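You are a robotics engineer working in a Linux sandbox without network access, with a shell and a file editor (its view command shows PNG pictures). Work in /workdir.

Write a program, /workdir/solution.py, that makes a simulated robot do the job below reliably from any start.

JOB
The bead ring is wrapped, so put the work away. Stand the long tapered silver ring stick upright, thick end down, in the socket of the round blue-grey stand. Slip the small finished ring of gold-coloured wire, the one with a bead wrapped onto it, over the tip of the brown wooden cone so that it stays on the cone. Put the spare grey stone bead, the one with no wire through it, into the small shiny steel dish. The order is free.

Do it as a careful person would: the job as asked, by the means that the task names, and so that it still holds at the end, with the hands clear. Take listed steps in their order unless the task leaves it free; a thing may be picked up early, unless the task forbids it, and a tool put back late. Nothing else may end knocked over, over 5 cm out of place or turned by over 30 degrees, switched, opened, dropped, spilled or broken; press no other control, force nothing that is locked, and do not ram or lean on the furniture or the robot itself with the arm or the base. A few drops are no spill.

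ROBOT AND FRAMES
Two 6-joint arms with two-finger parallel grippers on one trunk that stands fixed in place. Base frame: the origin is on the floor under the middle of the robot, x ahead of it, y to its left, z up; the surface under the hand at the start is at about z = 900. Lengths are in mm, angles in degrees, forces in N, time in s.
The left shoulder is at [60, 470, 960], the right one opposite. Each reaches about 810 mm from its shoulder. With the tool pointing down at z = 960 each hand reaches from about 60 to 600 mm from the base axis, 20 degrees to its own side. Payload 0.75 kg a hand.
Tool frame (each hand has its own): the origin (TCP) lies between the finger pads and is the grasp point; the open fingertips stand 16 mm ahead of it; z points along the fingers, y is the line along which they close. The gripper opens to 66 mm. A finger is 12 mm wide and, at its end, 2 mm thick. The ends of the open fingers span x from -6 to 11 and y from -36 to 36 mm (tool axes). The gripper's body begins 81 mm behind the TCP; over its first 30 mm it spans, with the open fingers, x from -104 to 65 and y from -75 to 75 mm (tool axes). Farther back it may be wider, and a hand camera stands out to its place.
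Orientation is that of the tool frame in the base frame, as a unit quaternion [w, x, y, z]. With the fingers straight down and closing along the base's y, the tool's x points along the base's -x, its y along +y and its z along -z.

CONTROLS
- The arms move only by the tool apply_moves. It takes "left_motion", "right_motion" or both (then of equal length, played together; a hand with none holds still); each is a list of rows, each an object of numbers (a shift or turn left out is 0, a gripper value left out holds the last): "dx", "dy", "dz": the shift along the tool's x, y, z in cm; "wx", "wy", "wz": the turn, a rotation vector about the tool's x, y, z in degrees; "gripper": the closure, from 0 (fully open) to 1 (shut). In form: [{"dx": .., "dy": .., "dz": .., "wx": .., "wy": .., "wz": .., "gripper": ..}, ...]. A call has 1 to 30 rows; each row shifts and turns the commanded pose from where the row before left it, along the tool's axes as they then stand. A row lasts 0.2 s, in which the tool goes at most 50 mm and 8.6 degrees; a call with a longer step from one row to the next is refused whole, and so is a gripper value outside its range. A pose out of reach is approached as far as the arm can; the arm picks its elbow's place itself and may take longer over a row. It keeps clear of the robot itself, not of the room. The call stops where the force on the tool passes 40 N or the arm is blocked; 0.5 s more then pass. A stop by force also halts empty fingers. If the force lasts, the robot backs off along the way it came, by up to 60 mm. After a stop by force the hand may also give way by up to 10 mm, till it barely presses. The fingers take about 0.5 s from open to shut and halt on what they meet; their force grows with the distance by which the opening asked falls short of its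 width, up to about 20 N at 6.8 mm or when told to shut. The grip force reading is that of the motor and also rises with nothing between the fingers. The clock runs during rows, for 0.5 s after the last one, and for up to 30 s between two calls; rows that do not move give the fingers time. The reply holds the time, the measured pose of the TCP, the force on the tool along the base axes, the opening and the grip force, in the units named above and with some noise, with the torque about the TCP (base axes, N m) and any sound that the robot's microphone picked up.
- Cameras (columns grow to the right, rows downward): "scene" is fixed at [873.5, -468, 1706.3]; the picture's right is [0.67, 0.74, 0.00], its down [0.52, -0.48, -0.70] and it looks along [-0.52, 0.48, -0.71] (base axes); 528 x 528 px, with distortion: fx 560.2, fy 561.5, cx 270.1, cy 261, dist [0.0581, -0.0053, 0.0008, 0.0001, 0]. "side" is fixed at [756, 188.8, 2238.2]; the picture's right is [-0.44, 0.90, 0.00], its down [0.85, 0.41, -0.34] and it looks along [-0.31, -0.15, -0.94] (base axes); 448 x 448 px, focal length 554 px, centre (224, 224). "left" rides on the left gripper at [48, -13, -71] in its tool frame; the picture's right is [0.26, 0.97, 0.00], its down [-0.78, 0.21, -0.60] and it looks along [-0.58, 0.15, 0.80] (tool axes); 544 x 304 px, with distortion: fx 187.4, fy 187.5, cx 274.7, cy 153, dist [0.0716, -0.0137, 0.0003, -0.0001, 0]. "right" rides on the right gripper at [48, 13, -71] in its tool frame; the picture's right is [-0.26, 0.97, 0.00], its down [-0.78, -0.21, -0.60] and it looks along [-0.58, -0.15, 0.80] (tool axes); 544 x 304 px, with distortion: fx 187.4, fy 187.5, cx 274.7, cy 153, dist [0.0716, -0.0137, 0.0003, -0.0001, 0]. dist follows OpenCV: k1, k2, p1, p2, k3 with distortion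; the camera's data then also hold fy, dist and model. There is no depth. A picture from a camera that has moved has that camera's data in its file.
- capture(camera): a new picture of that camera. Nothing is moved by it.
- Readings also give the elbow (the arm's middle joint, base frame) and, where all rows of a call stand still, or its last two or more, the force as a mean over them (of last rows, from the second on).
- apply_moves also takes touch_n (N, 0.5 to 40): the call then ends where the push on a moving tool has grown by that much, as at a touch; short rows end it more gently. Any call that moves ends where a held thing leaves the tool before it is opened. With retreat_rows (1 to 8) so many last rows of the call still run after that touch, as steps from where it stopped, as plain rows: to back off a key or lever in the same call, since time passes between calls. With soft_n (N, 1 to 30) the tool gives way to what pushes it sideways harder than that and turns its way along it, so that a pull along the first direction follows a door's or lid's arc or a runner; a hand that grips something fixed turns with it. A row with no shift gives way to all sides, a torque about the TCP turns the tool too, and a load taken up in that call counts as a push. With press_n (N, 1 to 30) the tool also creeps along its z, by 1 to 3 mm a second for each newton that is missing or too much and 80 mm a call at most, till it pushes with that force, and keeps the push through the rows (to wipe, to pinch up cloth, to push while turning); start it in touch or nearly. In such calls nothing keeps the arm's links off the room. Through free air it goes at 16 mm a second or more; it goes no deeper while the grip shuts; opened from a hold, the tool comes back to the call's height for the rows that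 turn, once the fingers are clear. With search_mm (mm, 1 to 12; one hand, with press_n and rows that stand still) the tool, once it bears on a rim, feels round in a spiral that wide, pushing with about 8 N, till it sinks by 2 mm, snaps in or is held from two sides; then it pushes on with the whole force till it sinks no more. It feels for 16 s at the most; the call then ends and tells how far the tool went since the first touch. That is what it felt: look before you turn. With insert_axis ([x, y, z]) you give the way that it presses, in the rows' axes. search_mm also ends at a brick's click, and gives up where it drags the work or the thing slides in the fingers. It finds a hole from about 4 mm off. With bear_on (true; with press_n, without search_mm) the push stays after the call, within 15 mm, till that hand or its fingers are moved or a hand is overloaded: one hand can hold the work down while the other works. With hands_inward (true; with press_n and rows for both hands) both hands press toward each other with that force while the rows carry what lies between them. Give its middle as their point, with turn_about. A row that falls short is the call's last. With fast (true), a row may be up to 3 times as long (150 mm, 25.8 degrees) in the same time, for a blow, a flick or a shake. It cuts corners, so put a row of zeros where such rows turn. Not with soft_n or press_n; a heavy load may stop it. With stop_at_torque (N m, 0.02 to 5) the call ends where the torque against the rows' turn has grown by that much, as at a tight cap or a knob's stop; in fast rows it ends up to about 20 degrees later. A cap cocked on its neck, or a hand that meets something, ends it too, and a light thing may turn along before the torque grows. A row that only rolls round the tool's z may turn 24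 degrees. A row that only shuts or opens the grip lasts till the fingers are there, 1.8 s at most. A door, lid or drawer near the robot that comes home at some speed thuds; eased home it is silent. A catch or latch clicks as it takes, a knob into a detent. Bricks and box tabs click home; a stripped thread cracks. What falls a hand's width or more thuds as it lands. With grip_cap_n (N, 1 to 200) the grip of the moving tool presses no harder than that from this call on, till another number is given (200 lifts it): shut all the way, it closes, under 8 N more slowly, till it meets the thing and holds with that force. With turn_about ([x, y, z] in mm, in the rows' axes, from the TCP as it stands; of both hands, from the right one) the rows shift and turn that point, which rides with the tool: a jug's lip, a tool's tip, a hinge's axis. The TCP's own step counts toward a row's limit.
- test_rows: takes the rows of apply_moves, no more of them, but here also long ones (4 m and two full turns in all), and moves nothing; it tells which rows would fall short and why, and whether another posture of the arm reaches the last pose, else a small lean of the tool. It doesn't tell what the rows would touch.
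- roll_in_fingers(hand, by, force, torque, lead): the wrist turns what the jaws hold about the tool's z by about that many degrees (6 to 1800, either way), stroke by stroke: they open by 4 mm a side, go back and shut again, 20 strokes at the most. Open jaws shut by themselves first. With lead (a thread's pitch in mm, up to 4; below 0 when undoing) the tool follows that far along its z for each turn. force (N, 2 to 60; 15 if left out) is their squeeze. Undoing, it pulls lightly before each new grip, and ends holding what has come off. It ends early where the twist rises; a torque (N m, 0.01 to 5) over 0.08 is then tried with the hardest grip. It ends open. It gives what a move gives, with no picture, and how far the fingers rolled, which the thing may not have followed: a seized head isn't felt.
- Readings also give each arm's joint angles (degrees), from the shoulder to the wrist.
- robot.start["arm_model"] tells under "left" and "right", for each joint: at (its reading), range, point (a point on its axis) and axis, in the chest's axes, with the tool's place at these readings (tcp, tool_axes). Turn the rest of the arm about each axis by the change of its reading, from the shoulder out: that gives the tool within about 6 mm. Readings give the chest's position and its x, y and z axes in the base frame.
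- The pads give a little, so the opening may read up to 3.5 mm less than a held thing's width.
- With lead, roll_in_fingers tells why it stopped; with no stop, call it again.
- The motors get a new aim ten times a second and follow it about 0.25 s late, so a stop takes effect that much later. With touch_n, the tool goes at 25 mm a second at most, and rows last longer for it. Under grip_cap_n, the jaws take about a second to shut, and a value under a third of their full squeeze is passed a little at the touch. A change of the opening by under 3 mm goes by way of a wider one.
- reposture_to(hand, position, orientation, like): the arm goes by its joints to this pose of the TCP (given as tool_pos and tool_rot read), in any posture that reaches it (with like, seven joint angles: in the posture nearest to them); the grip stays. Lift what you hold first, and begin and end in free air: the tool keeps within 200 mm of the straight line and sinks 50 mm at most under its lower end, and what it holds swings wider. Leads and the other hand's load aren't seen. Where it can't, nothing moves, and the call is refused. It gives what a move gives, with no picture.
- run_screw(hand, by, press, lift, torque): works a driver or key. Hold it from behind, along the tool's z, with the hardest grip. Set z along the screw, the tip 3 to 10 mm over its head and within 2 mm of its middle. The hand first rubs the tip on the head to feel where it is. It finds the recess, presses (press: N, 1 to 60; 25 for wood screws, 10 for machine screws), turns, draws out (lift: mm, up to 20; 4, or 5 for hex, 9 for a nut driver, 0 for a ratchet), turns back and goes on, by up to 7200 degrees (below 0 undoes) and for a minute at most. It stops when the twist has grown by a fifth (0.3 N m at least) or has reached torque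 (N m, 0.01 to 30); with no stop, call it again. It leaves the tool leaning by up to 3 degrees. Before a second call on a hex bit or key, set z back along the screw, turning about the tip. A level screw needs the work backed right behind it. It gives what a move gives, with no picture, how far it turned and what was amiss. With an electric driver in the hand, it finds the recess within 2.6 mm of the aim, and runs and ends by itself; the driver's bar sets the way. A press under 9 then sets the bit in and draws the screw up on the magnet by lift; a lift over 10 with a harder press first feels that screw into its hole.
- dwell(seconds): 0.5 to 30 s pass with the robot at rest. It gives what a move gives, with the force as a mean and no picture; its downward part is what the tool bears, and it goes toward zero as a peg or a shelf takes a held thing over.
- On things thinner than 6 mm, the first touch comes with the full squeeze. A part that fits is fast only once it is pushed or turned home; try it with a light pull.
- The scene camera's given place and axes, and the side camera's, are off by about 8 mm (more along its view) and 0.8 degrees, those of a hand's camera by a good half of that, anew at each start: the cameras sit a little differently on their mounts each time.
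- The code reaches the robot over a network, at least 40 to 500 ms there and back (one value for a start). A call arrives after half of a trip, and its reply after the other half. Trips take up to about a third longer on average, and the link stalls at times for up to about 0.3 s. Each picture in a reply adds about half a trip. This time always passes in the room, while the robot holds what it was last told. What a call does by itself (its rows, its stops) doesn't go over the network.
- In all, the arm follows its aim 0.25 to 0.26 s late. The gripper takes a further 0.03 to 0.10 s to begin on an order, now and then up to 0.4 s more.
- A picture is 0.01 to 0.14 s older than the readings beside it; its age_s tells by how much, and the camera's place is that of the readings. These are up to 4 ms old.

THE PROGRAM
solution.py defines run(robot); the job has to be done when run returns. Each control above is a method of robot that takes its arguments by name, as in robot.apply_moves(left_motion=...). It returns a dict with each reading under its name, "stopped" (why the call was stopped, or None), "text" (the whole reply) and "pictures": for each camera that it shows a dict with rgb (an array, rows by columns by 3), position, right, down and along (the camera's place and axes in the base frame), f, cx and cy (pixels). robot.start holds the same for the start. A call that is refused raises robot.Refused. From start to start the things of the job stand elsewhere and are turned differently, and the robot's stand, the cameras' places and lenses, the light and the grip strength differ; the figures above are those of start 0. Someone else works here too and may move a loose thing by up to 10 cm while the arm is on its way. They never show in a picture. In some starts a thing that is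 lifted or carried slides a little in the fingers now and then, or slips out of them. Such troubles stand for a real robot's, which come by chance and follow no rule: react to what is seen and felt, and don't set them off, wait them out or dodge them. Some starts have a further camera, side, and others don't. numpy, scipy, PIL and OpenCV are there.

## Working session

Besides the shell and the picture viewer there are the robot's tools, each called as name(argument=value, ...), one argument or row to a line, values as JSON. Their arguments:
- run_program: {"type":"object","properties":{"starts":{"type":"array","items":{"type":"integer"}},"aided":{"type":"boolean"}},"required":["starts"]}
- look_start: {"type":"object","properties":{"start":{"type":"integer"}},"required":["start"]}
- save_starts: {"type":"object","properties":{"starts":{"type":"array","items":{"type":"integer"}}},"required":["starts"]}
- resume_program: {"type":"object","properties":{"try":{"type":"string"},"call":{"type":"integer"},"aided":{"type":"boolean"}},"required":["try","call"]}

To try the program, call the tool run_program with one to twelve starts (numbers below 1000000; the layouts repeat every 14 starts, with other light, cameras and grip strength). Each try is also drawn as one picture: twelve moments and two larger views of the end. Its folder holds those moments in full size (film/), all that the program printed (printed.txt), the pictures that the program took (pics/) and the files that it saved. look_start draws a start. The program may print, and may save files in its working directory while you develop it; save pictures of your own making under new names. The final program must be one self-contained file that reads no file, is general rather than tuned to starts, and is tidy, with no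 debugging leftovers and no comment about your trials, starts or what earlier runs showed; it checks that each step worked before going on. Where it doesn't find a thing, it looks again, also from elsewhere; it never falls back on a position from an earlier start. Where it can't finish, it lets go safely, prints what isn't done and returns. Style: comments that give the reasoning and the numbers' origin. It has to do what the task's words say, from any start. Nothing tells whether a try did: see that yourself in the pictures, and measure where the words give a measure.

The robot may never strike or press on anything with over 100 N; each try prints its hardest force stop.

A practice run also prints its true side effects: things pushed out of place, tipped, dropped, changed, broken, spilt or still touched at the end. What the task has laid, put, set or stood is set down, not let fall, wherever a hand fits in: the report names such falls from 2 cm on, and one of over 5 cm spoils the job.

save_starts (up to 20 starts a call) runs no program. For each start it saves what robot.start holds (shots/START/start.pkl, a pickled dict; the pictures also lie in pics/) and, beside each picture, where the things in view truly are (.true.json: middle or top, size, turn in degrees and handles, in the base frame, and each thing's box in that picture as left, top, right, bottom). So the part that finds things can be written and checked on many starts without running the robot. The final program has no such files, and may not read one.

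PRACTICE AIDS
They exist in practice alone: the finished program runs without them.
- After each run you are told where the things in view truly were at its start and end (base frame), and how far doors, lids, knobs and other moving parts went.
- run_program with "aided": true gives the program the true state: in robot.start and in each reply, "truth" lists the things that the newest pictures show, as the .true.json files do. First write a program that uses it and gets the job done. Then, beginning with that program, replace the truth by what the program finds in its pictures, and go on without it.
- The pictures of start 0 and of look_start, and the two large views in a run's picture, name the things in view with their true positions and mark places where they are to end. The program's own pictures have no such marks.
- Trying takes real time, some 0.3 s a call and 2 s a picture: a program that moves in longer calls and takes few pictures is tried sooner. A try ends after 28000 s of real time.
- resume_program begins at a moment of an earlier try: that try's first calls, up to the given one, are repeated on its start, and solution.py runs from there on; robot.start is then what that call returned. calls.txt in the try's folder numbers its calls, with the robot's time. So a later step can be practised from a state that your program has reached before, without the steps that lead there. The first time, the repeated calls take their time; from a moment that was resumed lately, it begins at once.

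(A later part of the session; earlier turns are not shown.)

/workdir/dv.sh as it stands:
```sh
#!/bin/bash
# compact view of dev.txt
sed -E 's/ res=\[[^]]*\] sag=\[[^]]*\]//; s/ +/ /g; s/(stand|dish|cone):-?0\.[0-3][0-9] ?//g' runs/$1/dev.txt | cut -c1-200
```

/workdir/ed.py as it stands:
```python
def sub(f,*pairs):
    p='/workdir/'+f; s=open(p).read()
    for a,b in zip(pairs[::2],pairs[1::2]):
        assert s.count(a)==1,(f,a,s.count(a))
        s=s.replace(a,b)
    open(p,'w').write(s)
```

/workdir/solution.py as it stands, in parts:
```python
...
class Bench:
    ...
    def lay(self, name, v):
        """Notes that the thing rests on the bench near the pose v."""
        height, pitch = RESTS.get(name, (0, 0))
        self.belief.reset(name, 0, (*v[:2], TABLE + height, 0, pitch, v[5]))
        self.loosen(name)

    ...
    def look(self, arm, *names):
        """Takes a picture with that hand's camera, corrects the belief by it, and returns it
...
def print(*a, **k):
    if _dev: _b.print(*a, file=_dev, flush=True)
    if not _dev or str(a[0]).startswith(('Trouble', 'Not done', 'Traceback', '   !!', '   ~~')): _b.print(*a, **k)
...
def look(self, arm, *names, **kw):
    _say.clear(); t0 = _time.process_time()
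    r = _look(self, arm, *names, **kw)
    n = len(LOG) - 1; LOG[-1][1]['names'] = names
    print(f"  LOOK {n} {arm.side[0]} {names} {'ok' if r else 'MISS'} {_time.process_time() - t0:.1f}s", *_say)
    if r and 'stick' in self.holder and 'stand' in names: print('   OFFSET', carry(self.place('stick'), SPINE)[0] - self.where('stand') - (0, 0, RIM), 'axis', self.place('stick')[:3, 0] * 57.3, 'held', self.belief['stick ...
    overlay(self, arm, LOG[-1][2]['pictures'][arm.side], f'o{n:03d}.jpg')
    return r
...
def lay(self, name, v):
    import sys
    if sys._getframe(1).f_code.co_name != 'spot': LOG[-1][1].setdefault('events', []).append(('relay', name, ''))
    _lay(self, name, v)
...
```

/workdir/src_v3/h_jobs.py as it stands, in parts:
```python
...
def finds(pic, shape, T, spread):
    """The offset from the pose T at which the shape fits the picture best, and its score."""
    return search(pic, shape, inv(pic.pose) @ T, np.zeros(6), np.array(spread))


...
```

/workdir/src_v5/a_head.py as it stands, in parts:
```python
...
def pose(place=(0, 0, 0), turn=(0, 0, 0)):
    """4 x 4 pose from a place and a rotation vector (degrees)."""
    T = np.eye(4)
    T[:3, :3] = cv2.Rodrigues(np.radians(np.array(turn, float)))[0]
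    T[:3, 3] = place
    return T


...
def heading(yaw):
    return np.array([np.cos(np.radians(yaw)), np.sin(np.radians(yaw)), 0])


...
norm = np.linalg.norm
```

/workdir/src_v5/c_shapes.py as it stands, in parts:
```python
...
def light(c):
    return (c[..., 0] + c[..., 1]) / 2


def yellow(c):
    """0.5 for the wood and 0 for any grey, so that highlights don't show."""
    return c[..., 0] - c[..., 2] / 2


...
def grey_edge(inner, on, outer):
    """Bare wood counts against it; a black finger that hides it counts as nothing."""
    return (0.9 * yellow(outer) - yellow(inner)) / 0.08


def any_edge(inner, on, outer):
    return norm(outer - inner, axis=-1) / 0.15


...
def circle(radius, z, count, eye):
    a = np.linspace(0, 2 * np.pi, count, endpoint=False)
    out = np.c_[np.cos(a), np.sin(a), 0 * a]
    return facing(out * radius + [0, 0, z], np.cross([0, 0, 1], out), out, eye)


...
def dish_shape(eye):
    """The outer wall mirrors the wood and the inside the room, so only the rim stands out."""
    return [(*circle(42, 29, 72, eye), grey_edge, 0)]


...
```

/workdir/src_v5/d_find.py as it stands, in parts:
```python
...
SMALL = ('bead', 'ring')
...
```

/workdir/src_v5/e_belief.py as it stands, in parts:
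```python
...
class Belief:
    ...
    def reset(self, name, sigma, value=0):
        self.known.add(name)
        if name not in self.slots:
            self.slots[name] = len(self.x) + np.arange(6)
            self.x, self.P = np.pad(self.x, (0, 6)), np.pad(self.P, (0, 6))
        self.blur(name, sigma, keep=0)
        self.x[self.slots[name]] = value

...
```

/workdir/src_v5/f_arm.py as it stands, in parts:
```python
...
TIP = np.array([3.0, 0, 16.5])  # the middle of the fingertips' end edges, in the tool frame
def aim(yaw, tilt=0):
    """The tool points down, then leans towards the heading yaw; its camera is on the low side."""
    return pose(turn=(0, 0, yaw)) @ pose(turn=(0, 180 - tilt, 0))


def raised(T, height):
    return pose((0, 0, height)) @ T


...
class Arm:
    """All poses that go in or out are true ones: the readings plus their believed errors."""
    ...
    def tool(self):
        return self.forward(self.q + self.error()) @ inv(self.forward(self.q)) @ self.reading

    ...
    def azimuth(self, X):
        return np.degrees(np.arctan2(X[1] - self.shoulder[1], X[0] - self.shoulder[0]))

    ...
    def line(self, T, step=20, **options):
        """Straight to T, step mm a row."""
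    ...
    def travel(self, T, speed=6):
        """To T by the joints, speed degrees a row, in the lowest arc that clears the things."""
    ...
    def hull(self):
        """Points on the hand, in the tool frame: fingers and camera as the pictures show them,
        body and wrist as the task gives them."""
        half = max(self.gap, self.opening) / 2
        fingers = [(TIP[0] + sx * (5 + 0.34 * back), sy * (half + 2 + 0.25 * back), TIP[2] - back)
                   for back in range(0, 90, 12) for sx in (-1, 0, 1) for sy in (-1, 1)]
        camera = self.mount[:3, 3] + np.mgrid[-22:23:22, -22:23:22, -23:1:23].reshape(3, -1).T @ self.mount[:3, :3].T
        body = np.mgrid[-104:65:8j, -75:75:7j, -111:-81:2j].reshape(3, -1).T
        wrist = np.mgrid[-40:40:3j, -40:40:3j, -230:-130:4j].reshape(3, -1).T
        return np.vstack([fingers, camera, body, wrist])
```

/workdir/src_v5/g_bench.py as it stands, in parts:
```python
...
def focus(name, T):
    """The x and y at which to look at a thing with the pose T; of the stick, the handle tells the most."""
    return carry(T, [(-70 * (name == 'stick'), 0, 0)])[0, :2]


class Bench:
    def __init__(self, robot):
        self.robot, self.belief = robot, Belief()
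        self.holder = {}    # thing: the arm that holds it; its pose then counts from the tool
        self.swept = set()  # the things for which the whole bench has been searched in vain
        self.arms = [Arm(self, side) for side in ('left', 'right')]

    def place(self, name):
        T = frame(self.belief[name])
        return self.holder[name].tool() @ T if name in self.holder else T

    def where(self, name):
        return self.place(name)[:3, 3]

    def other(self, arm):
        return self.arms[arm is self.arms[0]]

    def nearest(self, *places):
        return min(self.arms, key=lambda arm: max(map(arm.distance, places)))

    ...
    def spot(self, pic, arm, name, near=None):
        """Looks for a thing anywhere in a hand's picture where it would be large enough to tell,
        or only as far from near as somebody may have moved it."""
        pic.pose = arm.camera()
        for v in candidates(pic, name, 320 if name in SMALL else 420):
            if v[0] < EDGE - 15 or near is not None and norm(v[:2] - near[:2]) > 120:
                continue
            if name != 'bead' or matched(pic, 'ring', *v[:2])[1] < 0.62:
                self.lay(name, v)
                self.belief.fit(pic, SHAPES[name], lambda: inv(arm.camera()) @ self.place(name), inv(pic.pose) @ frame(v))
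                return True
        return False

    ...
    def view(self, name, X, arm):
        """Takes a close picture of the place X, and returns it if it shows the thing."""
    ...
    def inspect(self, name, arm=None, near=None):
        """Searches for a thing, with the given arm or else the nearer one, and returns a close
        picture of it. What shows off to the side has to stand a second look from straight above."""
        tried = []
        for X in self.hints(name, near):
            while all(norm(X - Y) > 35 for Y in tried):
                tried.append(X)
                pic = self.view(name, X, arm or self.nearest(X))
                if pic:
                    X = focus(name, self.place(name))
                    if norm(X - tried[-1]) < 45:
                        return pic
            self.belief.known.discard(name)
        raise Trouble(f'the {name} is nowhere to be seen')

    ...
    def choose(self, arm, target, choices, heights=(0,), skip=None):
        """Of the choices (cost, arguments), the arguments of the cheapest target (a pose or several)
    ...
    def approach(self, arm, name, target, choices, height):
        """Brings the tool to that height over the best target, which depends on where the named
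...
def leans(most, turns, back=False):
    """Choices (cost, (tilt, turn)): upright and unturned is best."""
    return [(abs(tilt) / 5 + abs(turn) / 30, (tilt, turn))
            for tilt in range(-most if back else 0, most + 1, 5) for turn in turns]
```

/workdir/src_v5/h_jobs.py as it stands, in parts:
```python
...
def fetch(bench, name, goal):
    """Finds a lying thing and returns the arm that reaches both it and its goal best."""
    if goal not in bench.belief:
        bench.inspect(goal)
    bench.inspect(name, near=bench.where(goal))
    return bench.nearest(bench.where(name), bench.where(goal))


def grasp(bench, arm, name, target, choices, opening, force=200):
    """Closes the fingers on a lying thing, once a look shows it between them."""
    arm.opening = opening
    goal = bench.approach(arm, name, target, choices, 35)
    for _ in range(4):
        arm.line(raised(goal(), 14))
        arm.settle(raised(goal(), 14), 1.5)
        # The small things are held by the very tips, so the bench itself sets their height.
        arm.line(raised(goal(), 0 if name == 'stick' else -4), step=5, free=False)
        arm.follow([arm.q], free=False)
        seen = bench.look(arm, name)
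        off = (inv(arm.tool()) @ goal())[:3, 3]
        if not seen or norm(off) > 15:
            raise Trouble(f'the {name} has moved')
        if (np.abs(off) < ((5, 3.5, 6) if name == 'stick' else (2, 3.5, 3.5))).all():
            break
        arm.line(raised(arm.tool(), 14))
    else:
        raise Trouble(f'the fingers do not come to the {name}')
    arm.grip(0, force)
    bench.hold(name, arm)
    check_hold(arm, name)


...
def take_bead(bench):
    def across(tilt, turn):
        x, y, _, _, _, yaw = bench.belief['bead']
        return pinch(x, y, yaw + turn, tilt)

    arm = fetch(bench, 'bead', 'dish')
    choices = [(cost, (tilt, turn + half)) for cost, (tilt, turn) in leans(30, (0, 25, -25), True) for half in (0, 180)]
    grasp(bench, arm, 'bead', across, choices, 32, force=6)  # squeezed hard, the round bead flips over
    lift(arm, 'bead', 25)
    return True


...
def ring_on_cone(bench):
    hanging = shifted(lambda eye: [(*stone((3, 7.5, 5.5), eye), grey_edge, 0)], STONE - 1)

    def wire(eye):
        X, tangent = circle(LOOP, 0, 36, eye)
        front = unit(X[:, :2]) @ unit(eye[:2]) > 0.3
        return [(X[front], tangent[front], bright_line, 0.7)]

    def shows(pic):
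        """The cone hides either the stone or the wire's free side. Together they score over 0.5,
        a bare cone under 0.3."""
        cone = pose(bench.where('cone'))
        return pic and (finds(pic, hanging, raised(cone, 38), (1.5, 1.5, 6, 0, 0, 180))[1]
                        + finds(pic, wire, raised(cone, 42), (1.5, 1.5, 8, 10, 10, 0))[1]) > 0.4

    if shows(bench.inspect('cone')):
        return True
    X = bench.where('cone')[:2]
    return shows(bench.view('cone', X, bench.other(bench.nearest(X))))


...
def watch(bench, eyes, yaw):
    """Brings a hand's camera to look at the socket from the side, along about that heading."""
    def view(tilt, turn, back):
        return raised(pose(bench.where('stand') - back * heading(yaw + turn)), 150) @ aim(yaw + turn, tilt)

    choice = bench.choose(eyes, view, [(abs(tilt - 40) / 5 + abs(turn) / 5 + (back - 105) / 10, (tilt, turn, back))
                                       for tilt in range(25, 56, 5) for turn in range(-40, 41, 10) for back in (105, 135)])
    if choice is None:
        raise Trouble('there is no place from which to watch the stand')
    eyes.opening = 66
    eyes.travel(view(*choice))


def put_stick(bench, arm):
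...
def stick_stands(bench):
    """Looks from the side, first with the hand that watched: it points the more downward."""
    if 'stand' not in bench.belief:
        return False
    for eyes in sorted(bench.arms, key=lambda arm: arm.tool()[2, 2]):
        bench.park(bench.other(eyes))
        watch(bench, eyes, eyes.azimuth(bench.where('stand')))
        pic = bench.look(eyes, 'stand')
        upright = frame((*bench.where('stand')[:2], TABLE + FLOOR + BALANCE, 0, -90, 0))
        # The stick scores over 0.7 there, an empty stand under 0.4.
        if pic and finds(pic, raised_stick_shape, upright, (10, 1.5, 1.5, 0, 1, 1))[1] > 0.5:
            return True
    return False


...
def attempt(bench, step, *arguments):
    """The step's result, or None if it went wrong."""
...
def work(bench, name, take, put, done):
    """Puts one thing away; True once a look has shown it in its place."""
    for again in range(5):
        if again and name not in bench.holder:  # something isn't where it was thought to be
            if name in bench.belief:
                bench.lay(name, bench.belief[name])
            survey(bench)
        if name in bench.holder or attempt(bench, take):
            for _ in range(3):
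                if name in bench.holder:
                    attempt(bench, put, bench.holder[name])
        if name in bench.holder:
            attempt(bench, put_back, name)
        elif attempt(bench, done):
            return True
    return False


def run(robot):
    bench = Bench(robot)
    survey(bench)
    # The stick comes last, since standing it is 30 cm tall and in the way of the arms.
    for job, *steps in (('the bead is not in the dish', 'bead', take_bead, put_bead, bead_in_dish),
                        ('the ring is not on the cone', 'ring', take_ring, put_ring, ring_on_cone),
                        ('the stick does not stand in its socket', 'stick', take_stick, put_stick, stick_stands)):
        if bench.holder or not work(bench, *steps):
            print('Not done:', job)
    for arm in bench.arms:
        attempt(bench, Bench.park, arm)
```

```bash
cd /workdir; cat > e1.py <<'E'
from ed import sub
sub('src/c_shapes.py',
'''def any_edge(''','''def rim_edge(inner, on, outer):
    """As grey_edge, but as keen in the shadow beside the dish as in the light."""
    return grey_edge(inner, on, outer) * 0.45 / np.maximum(yellow(outer), 0.2)


def any_edge(''',
'circle(42, 29, 72, eye), grey_edge, 0)','circle(42, 29, 72, eye), rim_edge, 0)')
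sub('src/g_bench.py',
'''        self.arms = [Arm(''','''        self.slid = set()   # the things that have been slid aside
        self.arms = [Arm(''',
'''                continue
            if name != 'bead' or''','''                continue
            if name == 'dish' and 'stand' in self.belief and norm(v[:2] - self.where('stand')[:2]) < 70:
                continue  # that is the stand's foot, its neck hidden by a finger
            if name != 'bead' or''',
'''            while all(norm(X - Y) > 35 for Y in tried):
                tried.append(X)
                pic = self.view(name, X, arm or self.nearest(X))
                if pic:
                    X = focus(name, self.place(name))
                    if norm(X - tried[-1]) < 45:
                        return pic
''','''            for _ in range(3 if all(norm(X - Y) > 35 for Y in tried) else 0):
                tried.append(X)
                pic = self.view(name, X, arm or self.nearest(X))
                if not pic:
                    break
                X = focus(name, self.place(name))
                if norm(X - tried[-1]) < 45:
                    return pic
''')
sub('src/h_jobs.py',
'''def grasp(bench, arm, name, target, choices, opening, force=200):
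    """Closes the fingers on a lying thing, once a look shows it between them."""
    arm.opening = opening
''','''def make_room(bench, arm, name):
    """Slides what a small thing has come to lie against 30 mm away from it; only once, as nothing
    may end 5 cm out of place. The fingers push from inside the dish, or from beside a neck."""
    gaps = {post: norm((bench.where(post) - bench.where(name))[:2]) - POSTS[post][0][0]
            for post in POSTS if post in bench.belief and post not in bench.slid}
    if min(gaps.values(), default=np.inf) > 30:
        return
    post = min(gaps, key=gaps.get)
    x, y, _ = bench.where(post) - bench.where(name)
    yaw = np.degrees(np.arctan2(y, x))
    # The opening, the fingertips' height, and how far they go before they touch.
    arm.opening, height, slack = dict(dish=(0, 10, 28), cone=(42, 15, 9), stand=(58, 21, 8))[post]

    def astride(tilt, turn):
        return raised(pose(bench.where(post)), height) @ aim(yaw + 90 + turn, tilt) @ pose(-TIP)

    start = bench.approach(arm, post, astride, leans(20, (0, 180), True), 75)()
    arm.line(start, step=8)
    bench.slid.add(post)
    arm.line(pose((30 + slack) * heading(yaw)) @ start, step=4, free=False)
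    arm.line(pose(30 * heading(yaw)) @ start, step=8)
    arm.line(raised(arm.tool(), 75))
    bench.belief.reset(post, (5, 5, 0.3, 0, 0, 0), bench.belief[post] + np.r_[30 * heading(yaw), 0, 0, 0])
    bench.inspect(name, arm)


def grasp(bench, arm, name, target, choices, opening, force=200):
    """Closes the fingers on a lying thing, once a look shows it between them."""
    arm.opening = opening
    if name in SMALL and bench.choose(arm, target, choices, (0, 35), name) is None:
        make_room(bench, arm, name)
        arm.opening = opening
''',
'''    return shows(bench.view('cone', X, bench.other(bench.nearest(X))))''',
'''    return bool(shows(bench.view('cone', X, bench.other(bench.nearest(X)))))''',
'''    if 'stand' not in bench.belief:
        return False
''','''    if 'stand' not in bench.belief:
        return False
    verdict = None
''',
'''        if pic and finds(pic, raised_stick_shape, upright, (10, 1.5, 1.5, 0, 1, 1))[1] > 0.5:
            return True
    return False
''','''        if pic:
            verdict = finds(pic, raised_stick_shape, upright, (10, 1.5, 1.5, 0, 1, 1))[1] > 0.5
        if verdict:
            break
    return verdict
''',
'''            attempt(bench, put_back, name)
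        elif attempt(bench, done):
            return True
    return False
''','''            attempt(bench, put_back, name)
            continue
        # Unless a look shows that it is not there, the hands must not go searching over its place.
        verdicts = (attempt(bench, done) for _ in range(3))
        verdict = next((verdict for verdict in verdicts if verdict is not None), None)
        if verdict is None or verdict:
            return verdict
    return False
''',
'''"""Puts one thing away; True once a look has shown it in its place."""''',
'''"""Puts one thing away. True once a look has shown it in its place; None if none can tell."""''')
E
python3 e1.py; grep -n "def hull" -A4 src/f_arm.py
```

```text
179:    def hull(self):
180-        """Points on the hand, in the tool frame: fingers and camera as the pictures show them,
181-        body and wrist as the task gives them."""
182-        half = max(self.gap, self.opening) / 2
183-        fingers = [(TIP[0] + sx * (5 + 0.34 * back), sy * (half + 2 + 0.25 * back), TIP[2] - back)
```

```bash
cd /workdir; cat > e2.py <<'E'
from ed import sub
sub('src/f_arm.py',
"half = max(self.gap, self.opening) / 2","half = (self.opening or self.gap) / 2",
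"for sx in (-1, 0, 1) for sy in (-1, 1)]","for sx in (-1, 0, 1) for sy in (-1, 0, 1)]")
sub('src/h_jobs.py',
'''    eyes.travel(view(*choice))
''','''    eyes.travel(view(*choice))
    return True
''',
'''        watch(bench, eyes, eyes.azimuth(bench.where('stand')))
        pic = bench.look(eyes, 'stand')
''','''        pic = attempt(bench, watch, eyes, eyes.azimuth(bench.where('stand'))) and bench.look(eyes, 'stand')
''',
'''    choices = [(cost, (tilt, turn + half)) for cost, (tilt, turn) in leans(30, (0, 25, -25), True) for half in (0, 180)]
''','''    choices = [(cost, (tilt, turn + half)) for half in (0, 180)
               for cost, (tilt, turn) in leans(30, (0, 25, -25, 90), True)]
''',
'''(('the bead is not in the dish', 'bead',''','''(('the bead into the dish', 'bead',''',
'''('the ring is not on the cone', 'ring',''','''('the ring on to the cone', 'ring',''',
'''('the stick does not stand in its socket', 'stick',''','''('the stick into its socket', 'stick',''',
"print('Not done:', job)","print('Not done, or not seen to be:', job)")
E
python3 e2.py
cat > dev/crowd.py <<'E'

# ---- practice only: first push the dish against the bead and the cone against the ring
_survey = survey
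_once = []
def survey(bench):
    _survey(bench)
    if _once: return
    _once.append(1)
    for name, post, dist in (('bead', 'dish', 37), ('ring', 'cone', 39)):
        arm = fetch(bench, name, post)
        d = bench.where(name) - bench.where(post); yaw = np.degrees(np.arctan2(d[1], d[0])); L = norm(d[:2]) - dist
        arm.opening, height, slack = dict(dish=(0, 10, 28), cone=(42, 15, 9))[post]
        def astride(tilt, turn):
            return raised(pose(bench.where(post)), height) @ aim(yaw + 90 + turn, tilt) @ pose(-TIP)
        start = bench.approach(arm, post, astride, leans(20, (0, 180), True), 75)()
        arm.line(start, step=8)
        arm.line(pose((L + slack) * heading(yaw)) @ start, step=6, free=False)
        arm.line(pose(L * heading(yaw)) @ start, step=8)
        arm.line(raised(arm.tool(), 75))
        bench.belief.reset(post, (15, 15, 0.3, 0, 0, 0), bench.belief[post] + np.r_[L * heading(yaw), 0, 0, 0])
        bench.inspect(post)
        bench.lay(name, bench.belief[name] + (25, -25, 0, 0, 0, 30))
        print('CROWDED', name, L, bench.where(post))
E
./build.sh dev; cp solution.py /tmp/dev_solution.py; cat dev/crowd.py >> solution.py; python3 -m py_compile solution.py
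```

```text
1519 solution.py
```

run_program(
  starts=[50,52,53,54],
  aided=true,
)

```text
start 50: the program ran to its end; ended at 659 s after 216 calls; force stops 0; side effects: weigh dish was pushed out of place; ring cone was pushed out of place; picture: runs/017_start50/film.png
truly, at the start (base frame, mm): stone bead middle [270.0, -311.0, 903.0], turned -52.0 degrees; weighing dish middle [427.0, -350.0, 915.0], turned 38.0 degrees; wrapped bead ring middle [268.0, 71.0, 904.0], turned -129.0 degrees; ring cone middle [470.0, 54.0, 939.0], turned -41.0 degrees; ring stick middle [645.0, -211.0, 910.0], turned -90.0 degrees; ring stick stand socket top [360.0, -70.0, 912.0], turned -90.0 degrees; ring stick stand middle [360.0, -70.0, 930.0], turned -90.0 degrees; rawhide mallet middle [563.0, 541.0, 919.0], turned 86.0 degrees; steel bench block middle [630.0, 350.0, 909.0], turned -82.0 degrees
truly, at the end (base frame, mm): stone bead middle [268.0, -311.0, 903.0], turned -54.0 degrees; weighing dish middle [306.0, -320.0, 915.0], turned 33.0 degrees; ring cone middle [334.0, 91.0, 939.0], turned -48.0 degrees; ring stick middle [360.0, -70.0, 1057.0], turned -46.0 degrees; ring stick stand socket top [360.0, -70.0, 912.0], turned -90.0 degrees; rawhide mallet middle [563.0, 541.0, 919.0], turned 86.0 degrees; steel bench block middle [630.0, 350.0, 909.0], turned -82.0 degrees
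truly, parts that move: wire nippers handle turns from 20 (shut) to 0 (open) degrees: 20 at the start, 20 to 20 on the way, 20 at the end; green ring box lid turns from 0 (shut) to 95 (open) degrees: -0 at the start, -0 to -0 on the way, -0 at the end
Trouble: the left arm cannot get at the bead
Trouble: the left arm cannot get at the bead
Trouble: the left arm cannot get at the bead
Trouble: the left arm cannot get at the bead
Trouble: the left arm cannot get at the bead
Not done, or not seen to be: the bead into the dish

start 52: the program ran to its end; ended at 1139 s after 367 calls; force stops 0; side effects: weigh dish was pushed out of place; ring cone was pushed out of place; picture: runs/017_start52/film.png
truly, at the start (base frame, mm): stone bead middle [360.0, -69.0, 903.0], turned -169.0 degrees; weighing dish middle [460.0, -332.0, 915.0], turned -102.0 degrees; wrapped bead ring middle [245.0, 267.0, 904.0], turned 84.0 degrees; ring cone middle [465.0, 120.0, 939.0], turned -98.0 degrees; ring stick middle [645.0, -61.0, 910.0], turned -90.0 degrees; ring stick stand socket top [360.0, 80.0, 912.0], turned -90.0 degrees; ring stick stand middle [360.0, 80.0, 930.0], turned -90.0 degrees; wire tail middle [221.0, 279.0, 901.0], turned 85.0 degrees
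truly, at the end (base frame, mm): stone bead middle [360.0, -69.0, 903.0], turned -169.0 degrees; weighing dish middle [373.0, -108.0, 915.0], turned -108.0 degrees; wrapped bead ring middle [302.0, 226.0, 942.0], turned 140.0 degrees; ring cone middle [305.0, 224.0, 939.0], turned -96.0 degrees; ring stick middle [360.0, 80.0, 1057.0], turned -36.0 degrees; ring stick stand socket top [360.0, 80.0, 912.0], turned -90.0 degrees; steel bench block middle [630.0, 500.0, 909.0], turned -82.0 degrees; measuring drawer middle [456.0, -595.0, 767.0], slid to 0.0 (shut 0.0, open 340.0); rawhide mallet middle [563.0, 691.0, 919.0], turned 86.0 degrees
truly, parts that move: measuring drawer slides from 0 (shut) to 340 (open) mm: 0 at the start, 0 to 0 on the way, 0 at the end; wire nippers handle turns from 20 (shut) to 0 (open) degrees: 20 at the start, 20 to 20 on the way, 20 at the end; chain-nose pliers handle turns from 34 (shut) to 0 (open) degrees: 34 at the start, 34 to 34 on the way, 34 at the end; green ring box lid turns from 0 (shut) to 95 (open) degrees: -0 at the start, -0 to -0 on the way, -0 at the end; pliers drawer slides from 0 (shut) to 340 (open) mm: 0 at the start, 0 to 0 on the way, 0 at the end; rings drawer slides from 0 (shut) to 340 (open) mm: 0 at the start, 0 to 0 on the way, 0 at the end; finishing drawer slides from 0 (shut) to 340 (open) mm: 0 at the start, 0 to 0 on the way, 0 at the end
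Trouble: the bead has moved
Trouble: the bead has moved
Trouble: the bead has moved
Trouble: the bead has moved
Trouble: the bead has moved
Not done, or not seen to be: the bead into the dish
Trouble: the right arm stopped: out of reach
Trouble: the right arm stopped: out of reach

start 53: the program ran to its end; ended at 112 s after 27 calls; force stops 0; side effects: none; picture: runs/017_start53/film.png
truly, at the start (base frame, mm): stone bead middle [374.0, -233.0, 903.0], turned -137.0 degrees; weighing dish middle [305.0, -228.0, 915.0], turned -8.0 degrees; wrapped bead ring middle [262.0, 201.0, 904.0], turned 58.0 degrees; ring cone middle [481.0, 54.0, 939.0], turned 80.0 degrees; ring stick middle [645.0, -111.0, 910.0], turned -90.0 degrees; ring stick stand socket top [360.0, 30.0, 912.0], turned -90.0 degrees; ring stick stand middle [360.0, 30.0, 930.0], turned -90.0 degrees
truly, at the end (base frame, mm): stone bead middle [376.0, -233.0, 903.0], turned -135.0 degrees; weighing dish middle [337.0, -230.0, 915.0], turned -9.0 degrees; wrapped bead ring middle [262.0, 201.0, 904.0], turned 58.0 degrees; ring cone middle [481.0, 54.0, 939.0], turned 80.0 degrees; ring stick middle [645.0, -111.0, 910.0], turned -90.0 degrees; ring stick stand socket top [360.0, 30.0, 912.0], turned -90.0 degrees; wire tail middle [245.0, 222.0, 903.0], turned 59.0 degrees; ring stick stand middle [360.0, 30.0, 930.0], turned -90.0 degrees; measuring drawer middle [456.0, -645.0, 767.0], slid to 0.0 (shut 0.0, open 340.0)
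truly, parts that move: wire nippers handle turns from 20 (shut) to 0 (open) degrees: 20 at the start, 20 to 20 on the way, 20 at the end; measuring drawer slides from 0 (shut) to 340 (open) mm: 0 at the start, 0 to 0 on the way, 0 at the end
Traceback (most recent call last):
  File "solution.py", line 1512, in run
    try: _run(Spy(robot))
         ~~~~^^^^^^^^^^^^
  File "solution.py", line 1399, in run
    survey(bench)
    ~~~~~~^^^^^^^
  File "solution.py", line 1534, in survey
    start = bench.approach(arm, post, astride, leans(20, (0, 180), True), 75)()
            ~~~~~~~~~~~~~~^^^^^^^^^^^^^^^^^^^^^^^^^^^^^^^^^^^^^^^^^^^^^^^^^^^
  File "solution.py", line 958, in approach
    raise Trouble(f'the {arm.side} arm cannot get at the {name}')
<run_path>.Trouble: the left arm cannot get at the cone

start 54: the program ran to its end; ended at 839 s after 277 calls; force stops 0; side effects: ring cone was pushed out of place; picture: runs/017_start54/film.png
truly, at the start (base frame, mm): stone bead middle [372.0, -311.0, 903.0], turned 133.0 degrees; weighing dish middle [458.0, -371.0, 915.0], turned -45.0 degrees; wrapped bead ring middle [300.0, 126.0, 904.0], turned 132.0 degrees; ring cone middle [423.0, 220.0, 939.0], turned -25.0 degrees; ring stick middle [645.0, -161.0, 910.0], turned -90.0 degrees; ring stick stand socket top [360.0, -20.0, 912.0], turned -90.0 degrees; ring stick stand middle [360.0, -20.0, 930.0], turned -90.0 degrees
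truly, at the end (base frame, mm): stone bead middle [429.0, -350.0, 907.0], turned 15.0 degrees; weighing dish middle [426.0, -348.0, 915.0], turned -46.0 degrees; wrapped bead ring middle [348.0, 171.0, 942.0], turned 158.0 degrees; ring cone middle [351.0, 169.0, 939.0], turned -24.0 degrees; ring stick middle [359.0, -20.0, 1057.0], turned -41.0 degrees; ring stick stand socket top [360.0, -20.0, 912.0], turned -90.0 degrees; rawhide mallet middle [563.0, 591.0, 919.0], turned 86.0 degrees; steel bench block middle [630.0, 400.0, 909.0], turned -82.0 degrees
truly, parts that move: rings drawer slides from 0 (shut) to 340 (open) mm: 0 at the start, 0 to 0 on the way, 0 at the end; green ring box lid turns from 0 (shut) to 95 (open) degrees: -0 at the start, -0 to -0 on the way, -0 at the end; chain-nose pliers handle turns from 34 (shut) to 0 (open) degrees: 34 at the start, 34 to 34 on the way, 34 at the end; wire nippers handle turns from 20 (shut) to 0 (open) degrees: 20 at the start, 20 to 20 on the way, 20 at the end
Trouble: the left arm cannot get at the ring
Trouble: the left arm cannot get at the ring
```

```bash
cd /workdir; for s in 50 54; do echo == $s; ./dv.sh 017_start$s | awk '/CROWDED ring/{f=1} f' | head -52 | cut -c1-150; done
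```

```text
== 50
CROWDED ring 92.7505238761444 [311.53 82.37 900.02]
 37 l t=141 travel<park to=[ 300. 470. 1150.] err=[-3.7 -0.5 6.9] f=[5. 1. 5.] gap=66.0
 38 r t=144 travel<view to=[ 281. -346. 1030.] err=[1.3 0.2 1.7] f=[3. 2. 0.] gap=66.0
 LOOK 39 r ('bead',) MISS 1.9s dish:0.96 [m0 d0.8 n70 r0.40] bead:0.30
 40 r t=150 travel<park to=[ 300. -470. 1150.] err=[ 1.6 0.2 -0.4] f=[-2. 0. -2.] gap=66.0
 43 l t=156 travel<view to=[ 243. 91. 1030.] err=[-0.9 -1.3 -2.6] f=[ 2. -2. 1.] gap=66.0
 LOOK 44 l ('bead',) MISS 1.1s stand:0.93 [m0 d0.5 n109 r0.19] cone:0.73 [m0 d0.5 n60 r0.24]
 45 l t=163 travel<view to=[ 670. 159. 1029.] err=[ 1.8 0.8 -0.4] f=[11. -5. 3.] gap=66.0
 LOOK 46 l ('bead',) ok 1.2s bead*:0.59 ring*:0.44 [m0 d1.2 n30 r0.65]
 47 l t=167 travel<view to=[ 672. 248. 1030.] err=[ 0.6 0.2 -5.4] f=[25. -8. 7.] gap=66.0
 LOOK 48 l ('bead',) ok 0.4s bead:0.58 [m1 d3.3 n27 r0.50]
Trouble: the left arm cannot get at the bead
 49 l t=170 line<recover to=[ 643. 259. 1065.] err=[-1.3 0.2 -4.7] f=[-3. 1. -6.] gap=32.2
 50 l t=175 travel<park to=[ 300. 470. 1150.] err=[-3.9 -1.3 7. ] f=[0. 0. 1.] gap=32.2
 51 r t=178 travel<view to=[ 293. -332. 1030.] err=[-0. 0.7 -0.7] f=[6. 3. 3.] gap=66.0
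 LOOK 52 r ('dish',) ok 1.4s dish:0.97 [m0 d0.5 n69 r0.31]
 FINDS [ 29.14 10.36 0. 0. 0. -62.88] 0.45
 53 r t=184 travel<park to=[ 300. -470. 1150.] err=[-0.8 -1.2 -0.8] f=[-4. -2. -9.] gap=66.0
 54 l t=189 travel<view to=[ 304. 95. 1030.] err=[ 0.4 0.3 -3. ] f=[-7. 10. -7.] gap=65.9
 LOOK 55 l ('cone',) ok 0.9s stand:0.79 [m0 d0.6 n98 r0.23] cone:0.78 [m0 d0.4 n60 r0.26]
 56 l t=193 travel<view to=[ 339. -29. 1031.] err=[ 0.5 -0.4 -7.8] f=[ 13. -21. 10.] gap=65.9
 LOOK 57 l ('stand',) ok 1.7s stand:0.87 [m0 d1.4 n94 r0.21] dish:0.82 stand:0.87
 58 l t=200 travel<park to=[ 300. 470. 1150.] err=[-3.8 -0.7 4.1] f=[ 4. -1. 6.] gap=65.9
 59 r t=206 travel<view to=[ 355. -85. 1030.] err=[-1. 3.1 -1. ] f=[-2. -3. -3.] gap=66.0
 LOOK 60 r ('stand',) ok 0.9s stand:0.81 [m1 d2.1 n83 r0.59] 
 61 r t=210 travel<view to=[ 516. -228. 1031.] err=[-0.5 3.6 -2.6] f=[10. 6. 6.] gap=66.0
 LOOK 62 r ('stick',) ok 0.6s lying_stick:0.87 [m0 d0.9 n81 r0.53]
 63 r t=216 travel<view to=[ 293. -331. 1030.] err=[ 0.2 -1.5 0.9] f=[3. 3. 1.] gap=66.0
 LOOK 64 r ('dish',) ok 1.4s stand:0.41 dish:0.97 [m0 d0.5 n71 r0.38]
 65 r t=221 travel<park to=[ 300. -470. 1150.] err=[-0.9 -0.3 0.5] f=[5. 0. 4.] gap=66.0
 66 l t=226 travel<view to=[ 674. 248. 1031.] err=[ 0.9 1.6 -1.8] f=[ 5. -2. 2.] gap=65.9
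 LOOK 67 l ('bead',) ok 0.4s bead:0.60 [m2 d30.6 n28 r0.35]
Trouble: the left arm cannot get at the bead
 68 l t=229 line<recover to=[ 645. 260. 1067.] err=[ 0.9 -0.2 -9.8] f=[18. -6. 5.] gap=32.1
 69 l t=234 travel<park to=[ 300. 470. 1150.] err=[-2.7 0.8 4.1] f=[5. 2. 2.] gap=32.1
 70 r t=237 travel<view to=[ 293. -331. 1030.] err=[0.2 0.2 1.2] f=[6. 3. 4.] gap=66.0
 LOOK 71 r ('dish',) ok 1.6s dish:0.96 [m0 d0.7 n69 r0.37]
 FINDS [ 13.19 23.92 0. 0. 0. -10.72] 0.43
 72 r t=243 travel<park to=[ 300. -470. 1150.] err=[-0.9 -0.8 -0.8] f=[ 0. -1. 0.] gap=66.0
 73 l t=248 travel<view to=[ 303. 95. 1030.] err=[-2.2 -1.7 -0.9] f=[-0. -0. 1.] gap=66.2
 LOOK 74 l ('cone',) ok 1.0s stand:0.84 [m0 d0.1 n105 r0.22] cone:0.76 [m0 d0.2 n59 r0.23]
 75 l t=252 travel<view to=[ 339. -29. 1031.] err=[ 1.8 -0.1 -3. ] f=[-2. 2. -0.] gap=66.2
 LOOK 76 l ('stand',) ok 2.1s stand:0.88 [m0 d0.9 n95 r0.19] dish:0.83 stand:0.87
 77 l t=260 travel<park to=[ 300. 470. 1150.] err=[-3.8 -1.3 1.8] f=[ 1. -1. 2.] gap=66.2
 78 r t=265 travel<view to=[ 354. -85. 1030.] err=[-2.8 2.7 -1.6] f=[2. 1. 0.] gap=66.0
 LOOK 79 r ('stand',) ok 1.1s stand:0.82 [m0 d1.6 n87 r0.52] 
 80 r t=270 travel<view to=[ 517. -227. 1031.] err=[-1.4 2.8 -1.9] f=[-17. -10. -9.] gap=66.0
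 LOOK 81 r ('stick',) ok 0.5s lying_stick:0.86 [m0 d0.6 n77 r0.61]
 82 r t=276 travel<view to=[ 293. -331. 1030.] err=[2.5 0.4 1.9] f=[6. 3. 2.] gap=66.0
 LOOK 83 r ('dish',) ok 1.5s dish:0.95 [m0 d0.4 n71 r0.31]
 84 r t=281 travel<park to=[ 300. -470. 1150.] err=[-1.4 -0.3 -0.6] f=[ 2. -2. 2.] gap=66.0
 85 l t=286 travel<view to=[ 681. 272. 1031.] err=[-0.3 0.5 -4.8] f=[-18. 6. -9.] gap=66.2
== 54
CROWDED ring 116.353284985132 [332.05 148.38 900.06]
 38 l t=152 travel<park to=[ 300. 470. 1150.] err=[-1.6 4.5 0.3] f=[2. 1. 2.] gap=65.9
 39 r t=155 travel<view to=[ 389. -341. 1030.] err=[-0.2 0.9 2.1] f=[5. 1. 5.] gap=65.9
 LOOK 40 r ('bead',) MISS 0.9s dish:0.94 [m0 d0.6 n70 r0.45] bead:0.25
 41 r t=160 travel<park to=[ 300. -470. 1150.] err=[ 0.3 -0.9 -0.6] f=[ 0. 2. -2.] gap=65.9
 44 r t=165 travel<view to=[ 424. -370. 1030.] err=[ 2.1 4.6 -0.3] f=[9. 4. 5.] gap=65.9
 LOOK 45 r ('bead',) MISS 0.7s dish:0.97 [m0 d0.7 n56 r0.38]
 46 r t=170 travel<view to=[ 525. -205. 1030.] err=[-2.5 2.2 0.6] f=[-3. -1. 1.] gap=65.9
 LOOK 47 r ('bead',) MISS 0.3s
 48 r t=177 travel<view to=[ 294. -631. 1030.] err=[ 0.8 -1.7 -3.8] f=[ 4. -4. 1.] gap=65.9
 LOOK 49 r ('bead',) MISS 0.3s
 50 r t=181 travel<park to=[ 300. -470. 1150.] err=[-1.7 -2.4 0. ] f=[-2. -1. -4.] gap=65.9
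 51 l t=187 travel<view to=[ 690. 193. 1030.] err=[-3.7 -6.3 0.2] f=[-28. 12. -10.] gap=65.9
 LOOK 52 l ('bead',) MISS 0.4s bead*:0.52
 53 l t=192 travel<view to=[ 547. 468. 1030.] err=[ 3.2 -0.4 -11.2] f=[13. 0. 2.] gap=65.9
 LOOK 54 l ('bead',) MISS 0.2s
 55 l t=197 travel<park to=[ 300. 470. 1150.] err=[-0.8 4.8 4. ] f=[ 7. -1. 10.] gap=65.9
 56 r t=201 travel<view to=[ 436. -306. 1030.] err=[-0.1 3.9 1.3] f=[-4. -2. -2.] gap=65.9
 LOOK 57 r ('bead',) MISS 0.6s dish:0.95 [m0 d1.0 n45 r0.37]
 58 r t=206 travel<view to=[ 337. -308. 1030.] err=[1.1 1. 0.5] f=[ 3. 2. -1.] gap=65.9
 LOOK 59 r ('bead',) ok 2.1s dish:0.83 [m0 d0.7 n62 r0.37] bead*:0.73 ring*:0.43 [m0 d0.6 n40 r0.38]
 60 r t=212 travel<approach to=[ 411. -330. 1001.] err=[-0.7 1. 1.6] f=[-1. 1. -3.] gap=0.0
 LOOK 61 r ('dish',) ok 0.6s stand:0.52 dish:0.71 [m0 d0.2 n58 r0.34]
 62 r t=218 line<make_room to=[ 411. -330. 926.] err=[0.1 1.4 1.5] f=[7. 3. 4.] gap=0.0
 63 r t=223 line<make_room to=[ 459. -362. 926.] err=[-2.5 0.3 -0.4] f=[-3. 1. 0.] gap=0.0
 64 r t=226 line<make_room to=[ 436. -347. 926.] err=[ 0.5 -1.7 -3.7] f=[ 6. 2. -1.] gap=0.0
 65 r t=228 line<make_room to=[ 436. -348. 998.] err=[-2.2 -1.1 -1.9] f=[-5. -2. -5.] gap=0.0
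 66 r t=232 travel<view to=[ 363. -317. 1030.] err=[ 0.8 -0.5 3. ] f=[11. 4. 6.] gap=65.7
 LOOK 67 r ('bead',) ok 0.9s dish:0.86 [m0 d1.0 n63 r0.32] bead:0.93 [m0 d1.1 n40 r0.18]
 68 r t=240 travel<approach to=[ 373. -306. 951.] err=[0.8 1.3 1.8] f=[5. 3. 4.] gap=31.6
 LOOK 69 r ('bead',) ok 0.4s bead:0.86 [m1 d1.6 n40 r0.27]
 70 r t=243 line<grasp to=[ 373. -306. 931.] err=[-1.8 0.7 2.1] f=[2. 3. 0.] gap=31.6
 71 r t=245 line<settle to=[ 373. -306. 931.] err=[1.3 0.3 0.9] f=[2. 1. 0.] gap=31.6
 72 r t=247 line<settle to=[ 373. -306. 931.] err=[-1.6 0.6 -1.2] f=[-3. -1. -2.] gap=31.6
 73 r t=250 line<settle to=[ 373. -306. 931.] err=[ 0.4 0.3 -0.5] f=[-0. -1. -2.] gap=31.6
 74 r t=253 line<grasp to=[ 373. -306. 913.] err=[1.8 0.6 6.1] f=[ 2. 2. 12.] gap=32.5
 75 r t=255 grasp<take_bead to=[ 375. -306. 919.] err=[-0.6 0.4 0.2] f=[-3. -1. -2.] gap=31.7
 LOOK 76 r ('bead',) ok 0.5s bead:0.69 [m0 d0.7 n33 r0.29]
 77 r t=258 line<grasp to=[ 375. -306. 933.] err=[-0.8 -0.3 -1.9] f=[ 3. 1. -1.] gap=31.7
 78 r t=260 line<grasp to=[ 373. -306. 931.] err=[1.6 0.2 0.1] f=[ 3. 1. -2.] gap=31.7
 79 r t=263 line<settle to=[ 373. -306. 931.] err=[ 0.5 -0.3 -0. ] f=[3. 2. 1.] gap=31.7
 80 r t=266 line<grasp to=[ 373. -306. 913.] err=[1.5 1.1 6.1] f=[-2. 0. 11.] gap=33.0
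 81 r t=268 grasp<take_bead to=[ 374. -305. 919.] err=[-0.2 0.4 0.4] f=[-3. -1. 1.] gap=31.9
 LOOK 82 r ('bead',) ok 0.6s bead:0.68 [m0 d0.7 n32 r0.23]
 83 r GRIP (0, 6) gap=11.1 gf=4.7 tip=[ 378.7 -308.2 903.1]
 84 r t=274 line<lift to=[ 375. -304. 944.] err=[-0. -0.1 -2.4] f=[ 2. 0. -3.] gap=11.1
 85 r t=281 travel<approach to=[ 437. -348. 970.] err=[-1.2 1.1 1.3] f=[-2. 1. -2.] gap=11.1
 LOOK 86 r ('dish',) ok 0.5s dish:0.73 [m0 d0.7 n55 r0.29]
 87 r t=285 line<put_bead to=[ 435. -348. 924.] err=[ 1.9 -0.6 1.8] f=[1. 1. 1.] gap=11.1
 LOOK 88 r ('dish',) ok 0.4s dish:0.61 [m1 d1.1 n48 r0.37]
 89 r GRIP (25.1,) gap=24.9 gf=0.0 tip=[ 434.5 -349.5 908.7]
 90 r t=290 line<let_go to=[ 437. -348. 970.] err=[ 0.3 0.4 -3.6] f=[9. 4. 1.] gap=24.9
```

```bash
cd /workdir; ./dv.sh 017_start52 | awk '/CROWDED ring/{f=1} f' | head -32| cut -c1-150; grep -B6 -A3 "out of reach" <(./dv.sh 017_start52) | cut -c1-150
```

```text
CROWDED ring 224.30518765367668 [279.21 238.27 900.1 ]
 42 l t=164 travel<park to=[ 300. 470. 1150.] err=[-2.1 2.5 -0.8] f=[1. 1. 3.] gap=65.9
 43 r t=169 travel<view to=[ 377. -112. 1030.] err=[-1.1 1.6 2.6] f=[2. 3. 3.] gap=65.8
 LOOK 44 r ('bead',) MISS 2.2s stand:0.43 dish:0.99 [m0 d0.9 n72 r0.37] bead:0.34
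 45 r t=176 travel<park to=[ 301. -470. 1150.] err=[ 0.7 -2.4 -0.5] f=[-1. 2. -3.] gap=65.8
 48 r t=182 travel<view to=[ 503. -110. 1031.] err=[-2.3 4.8 -0.2] f=[-5. -4. -4.] gap=65.8
 LOOK 49 r ('bead',) MISS 0.3s
 50 r t=187 travel<park to=[ 300. -470. 1150.] err=[ 0.9 -1. -1.5] f=[2. 1. 2.] gap=65.8
 51 l t=191 travel<view to=[ 282. 243. 1030.] err=[ 0.9 -3.2 -0.5] f=[ 2. -1. 0.] gap=65.9
 LOOK 52 l ('bead',) MISS 1.0s stand:0.90 [m0 d0.6 n110 r0.18] cone:0.74 [m0 d0.2 n58 r0.39]
 53 l t=195 travel<view to=[ 232. 287. 1030.] err=[-1.1 -0.6 0.7] f=[ 1. -3. 1.] gap=65.9
 LOOK 54 l ('bead',) MISS 1.2s stand:0.92 [m0 d0.8 n111 r0.20] cone:0.84 [m0 d0.3 n74 r0.25] bead*:0.52
 55 l t=202 travel<view to=[ 536. 552. 1030.] err=[-1. 0.4 -8.3] f=[-4. -1. -1.] gap=65.9
 LOOK 56 l ('bead',) MISS 0.2s
 57 l t=206 travel<park to=[ 300. 470. 1150.] err=[-1.9 3.3 2.6] f=[2. 1. 4.] gap=65.9
 58 r t=211 travel<view to=[ 341. -112. 1030.] err=[-3.2 0.1 1.2] f=[ -9. -12. -8.] gap=65.8
 LOOK 59 r ('bead',) MISS 1.3s stand:0.42 dish:0.99 [m0 d1.2 n72 r0.41]
 60 r t=216 travel<view to=[ 440. -110. 1030.] err=[-2.6 3.8 -0.9] f=[-15. -13. -11.] gap=65.8
 FINDS [1.57 3.73 2.39 0. 0. 0. ] 0.05
 LOOK 61 r ('bead',) MISS 1.7s stand:0.42 stand:0.42 stand:0.80 socket:0.05 dish:0.91 [m0 d1.5 n36 r0.31]
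 62 r t=222 travel<view to=[ 338. -210. 1030.] err=[-0.2 0.9 -3.2] f=[9. 8. 3.] gap=65.8
 LOOK 63 r ('bead',) MISS 1.4s dish:0.62
 64 r t=227 travel<park to=[ 300. -470. 1150.] err=[ 0.3 -3.1 -0.4] f=[7. 0. 6.] gap=65.8
 65 l t=233 travel<view to=[ 336. 23. 1030.] err=[-3.2 -4.7 -0.1] f=[ 2. -4. 1.] gap=65.9
 LOOK 66 l ('bead',) ok 1.8s stand:0.79 [m0 d1.2 n54 r0.23] dish:0.99 [m2 d2.0 n72 r0.66] bead*:0.82 ring*:0.44 [m0 d0.2 n40 r0.29]
 67 l t=240 travel<park to=[ 300. 470. 1150.] err=[-3.2 1.7 1.1] f=[-4. 1. -5.] gap=65.9
 68 r t=245 travel<view to=[ 353. -88. 1030.] err=[-4.7 1.2 4.4] f=[ -8. -11. -7.] gap=65.8
 LOOK 69 r ('bead',) MISS 2.4s stand:0.43 stand:0.41 dish:0.99 [m0 d1.0 n72 r0.38] bead:0.39
 70 r t=251 travel<view to=[ 438. -209. 1030.] err=[ 0.4 1.5 -5.8] f=[14. 11. 6.] gap=65.8
 LOOK 71 r ('bead',) MISS 0.7s dish:0.94 [m1 d2.1 n53 r0.55]
 72 r t=256 travel<park to=[ 300. -469. 1150.] err=[-0.5 -2.4 1.8] f=[3. 1. 3.] gap=65.8
 73 l t=262 travel<view to=[ 418. 39. 1031.] err=[-3.6 -4.5 -3.1] f=[-12. 14. -9.] gap=65.9
 LOOK 357 l ('stand', 'stick') ok 2.7s stand:0.76 [m0 d0.2 n87 r0.22] dish:0.40 dish:0.81 stand:0.76 raised_stick:0.69 [m0 d0.3 n114 r0.43]
 OFFSET [ -0.56 1.69 -47.89] axis [-0.54 -0.7 57.29] held [ 2.28 0.09 7.46 -179.63 -2.58 179.75] stand [364.01 75.49 900.34]
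358 r t=1114 put_stick<attempt to=[ 358. 69. 1025.] err=[ 0.4 -0.1 -0.5] f=[-2. -3. -2.] gap=21.7
359 r GRIP (66,) gap=65.9 gf=0.0 tip=[ 367.2 84.1 1024.5]
360 r t=1118 line<put_stick to=[ 326. 8. 1022.] err=[ 1. 0.2 -1.3] f=[-1. -1. -6.] gap=65.9
361 r t=1121 travel<park to=[ 300. -470. 1150.] err=[ 159.4 353.9 -123.6] f=[ 1. 1. -10.] gap=65.9
Trouble: the right arm stopped: out of reach
362 l t=1124 line<recover to=[ 273. 179. 1090.] err=[-1.3 1.4 -0.1] f=[ 1. -1. 1.] gap=66.0
363 r t=1125 line<recover to=[ 427. -146. 1050.] err=[17.8 15.4 3.8] f=[12. 10. -3.] gap=65.9
Trouble: the right arm stopped: out of reach
364 r t=1130 travel<park to=[ 300. -470. 1150.] err=[-0.2 -5.4 2.6] f=[ 2. -2. 1.] gap=65.9
365 l t=1133 travel<watch to=[ 300. 159. 1050.] err=[-0.5 -0.5 -0.2] f=[-2. 0. -4.] gap=66.0
 LOOK 366 l ('stand',) ok 1.3s stand:0.78 [m0 d0.2 n97 r0.23] dish:0.75 [m0 d0.7 n59 r0.76]
```

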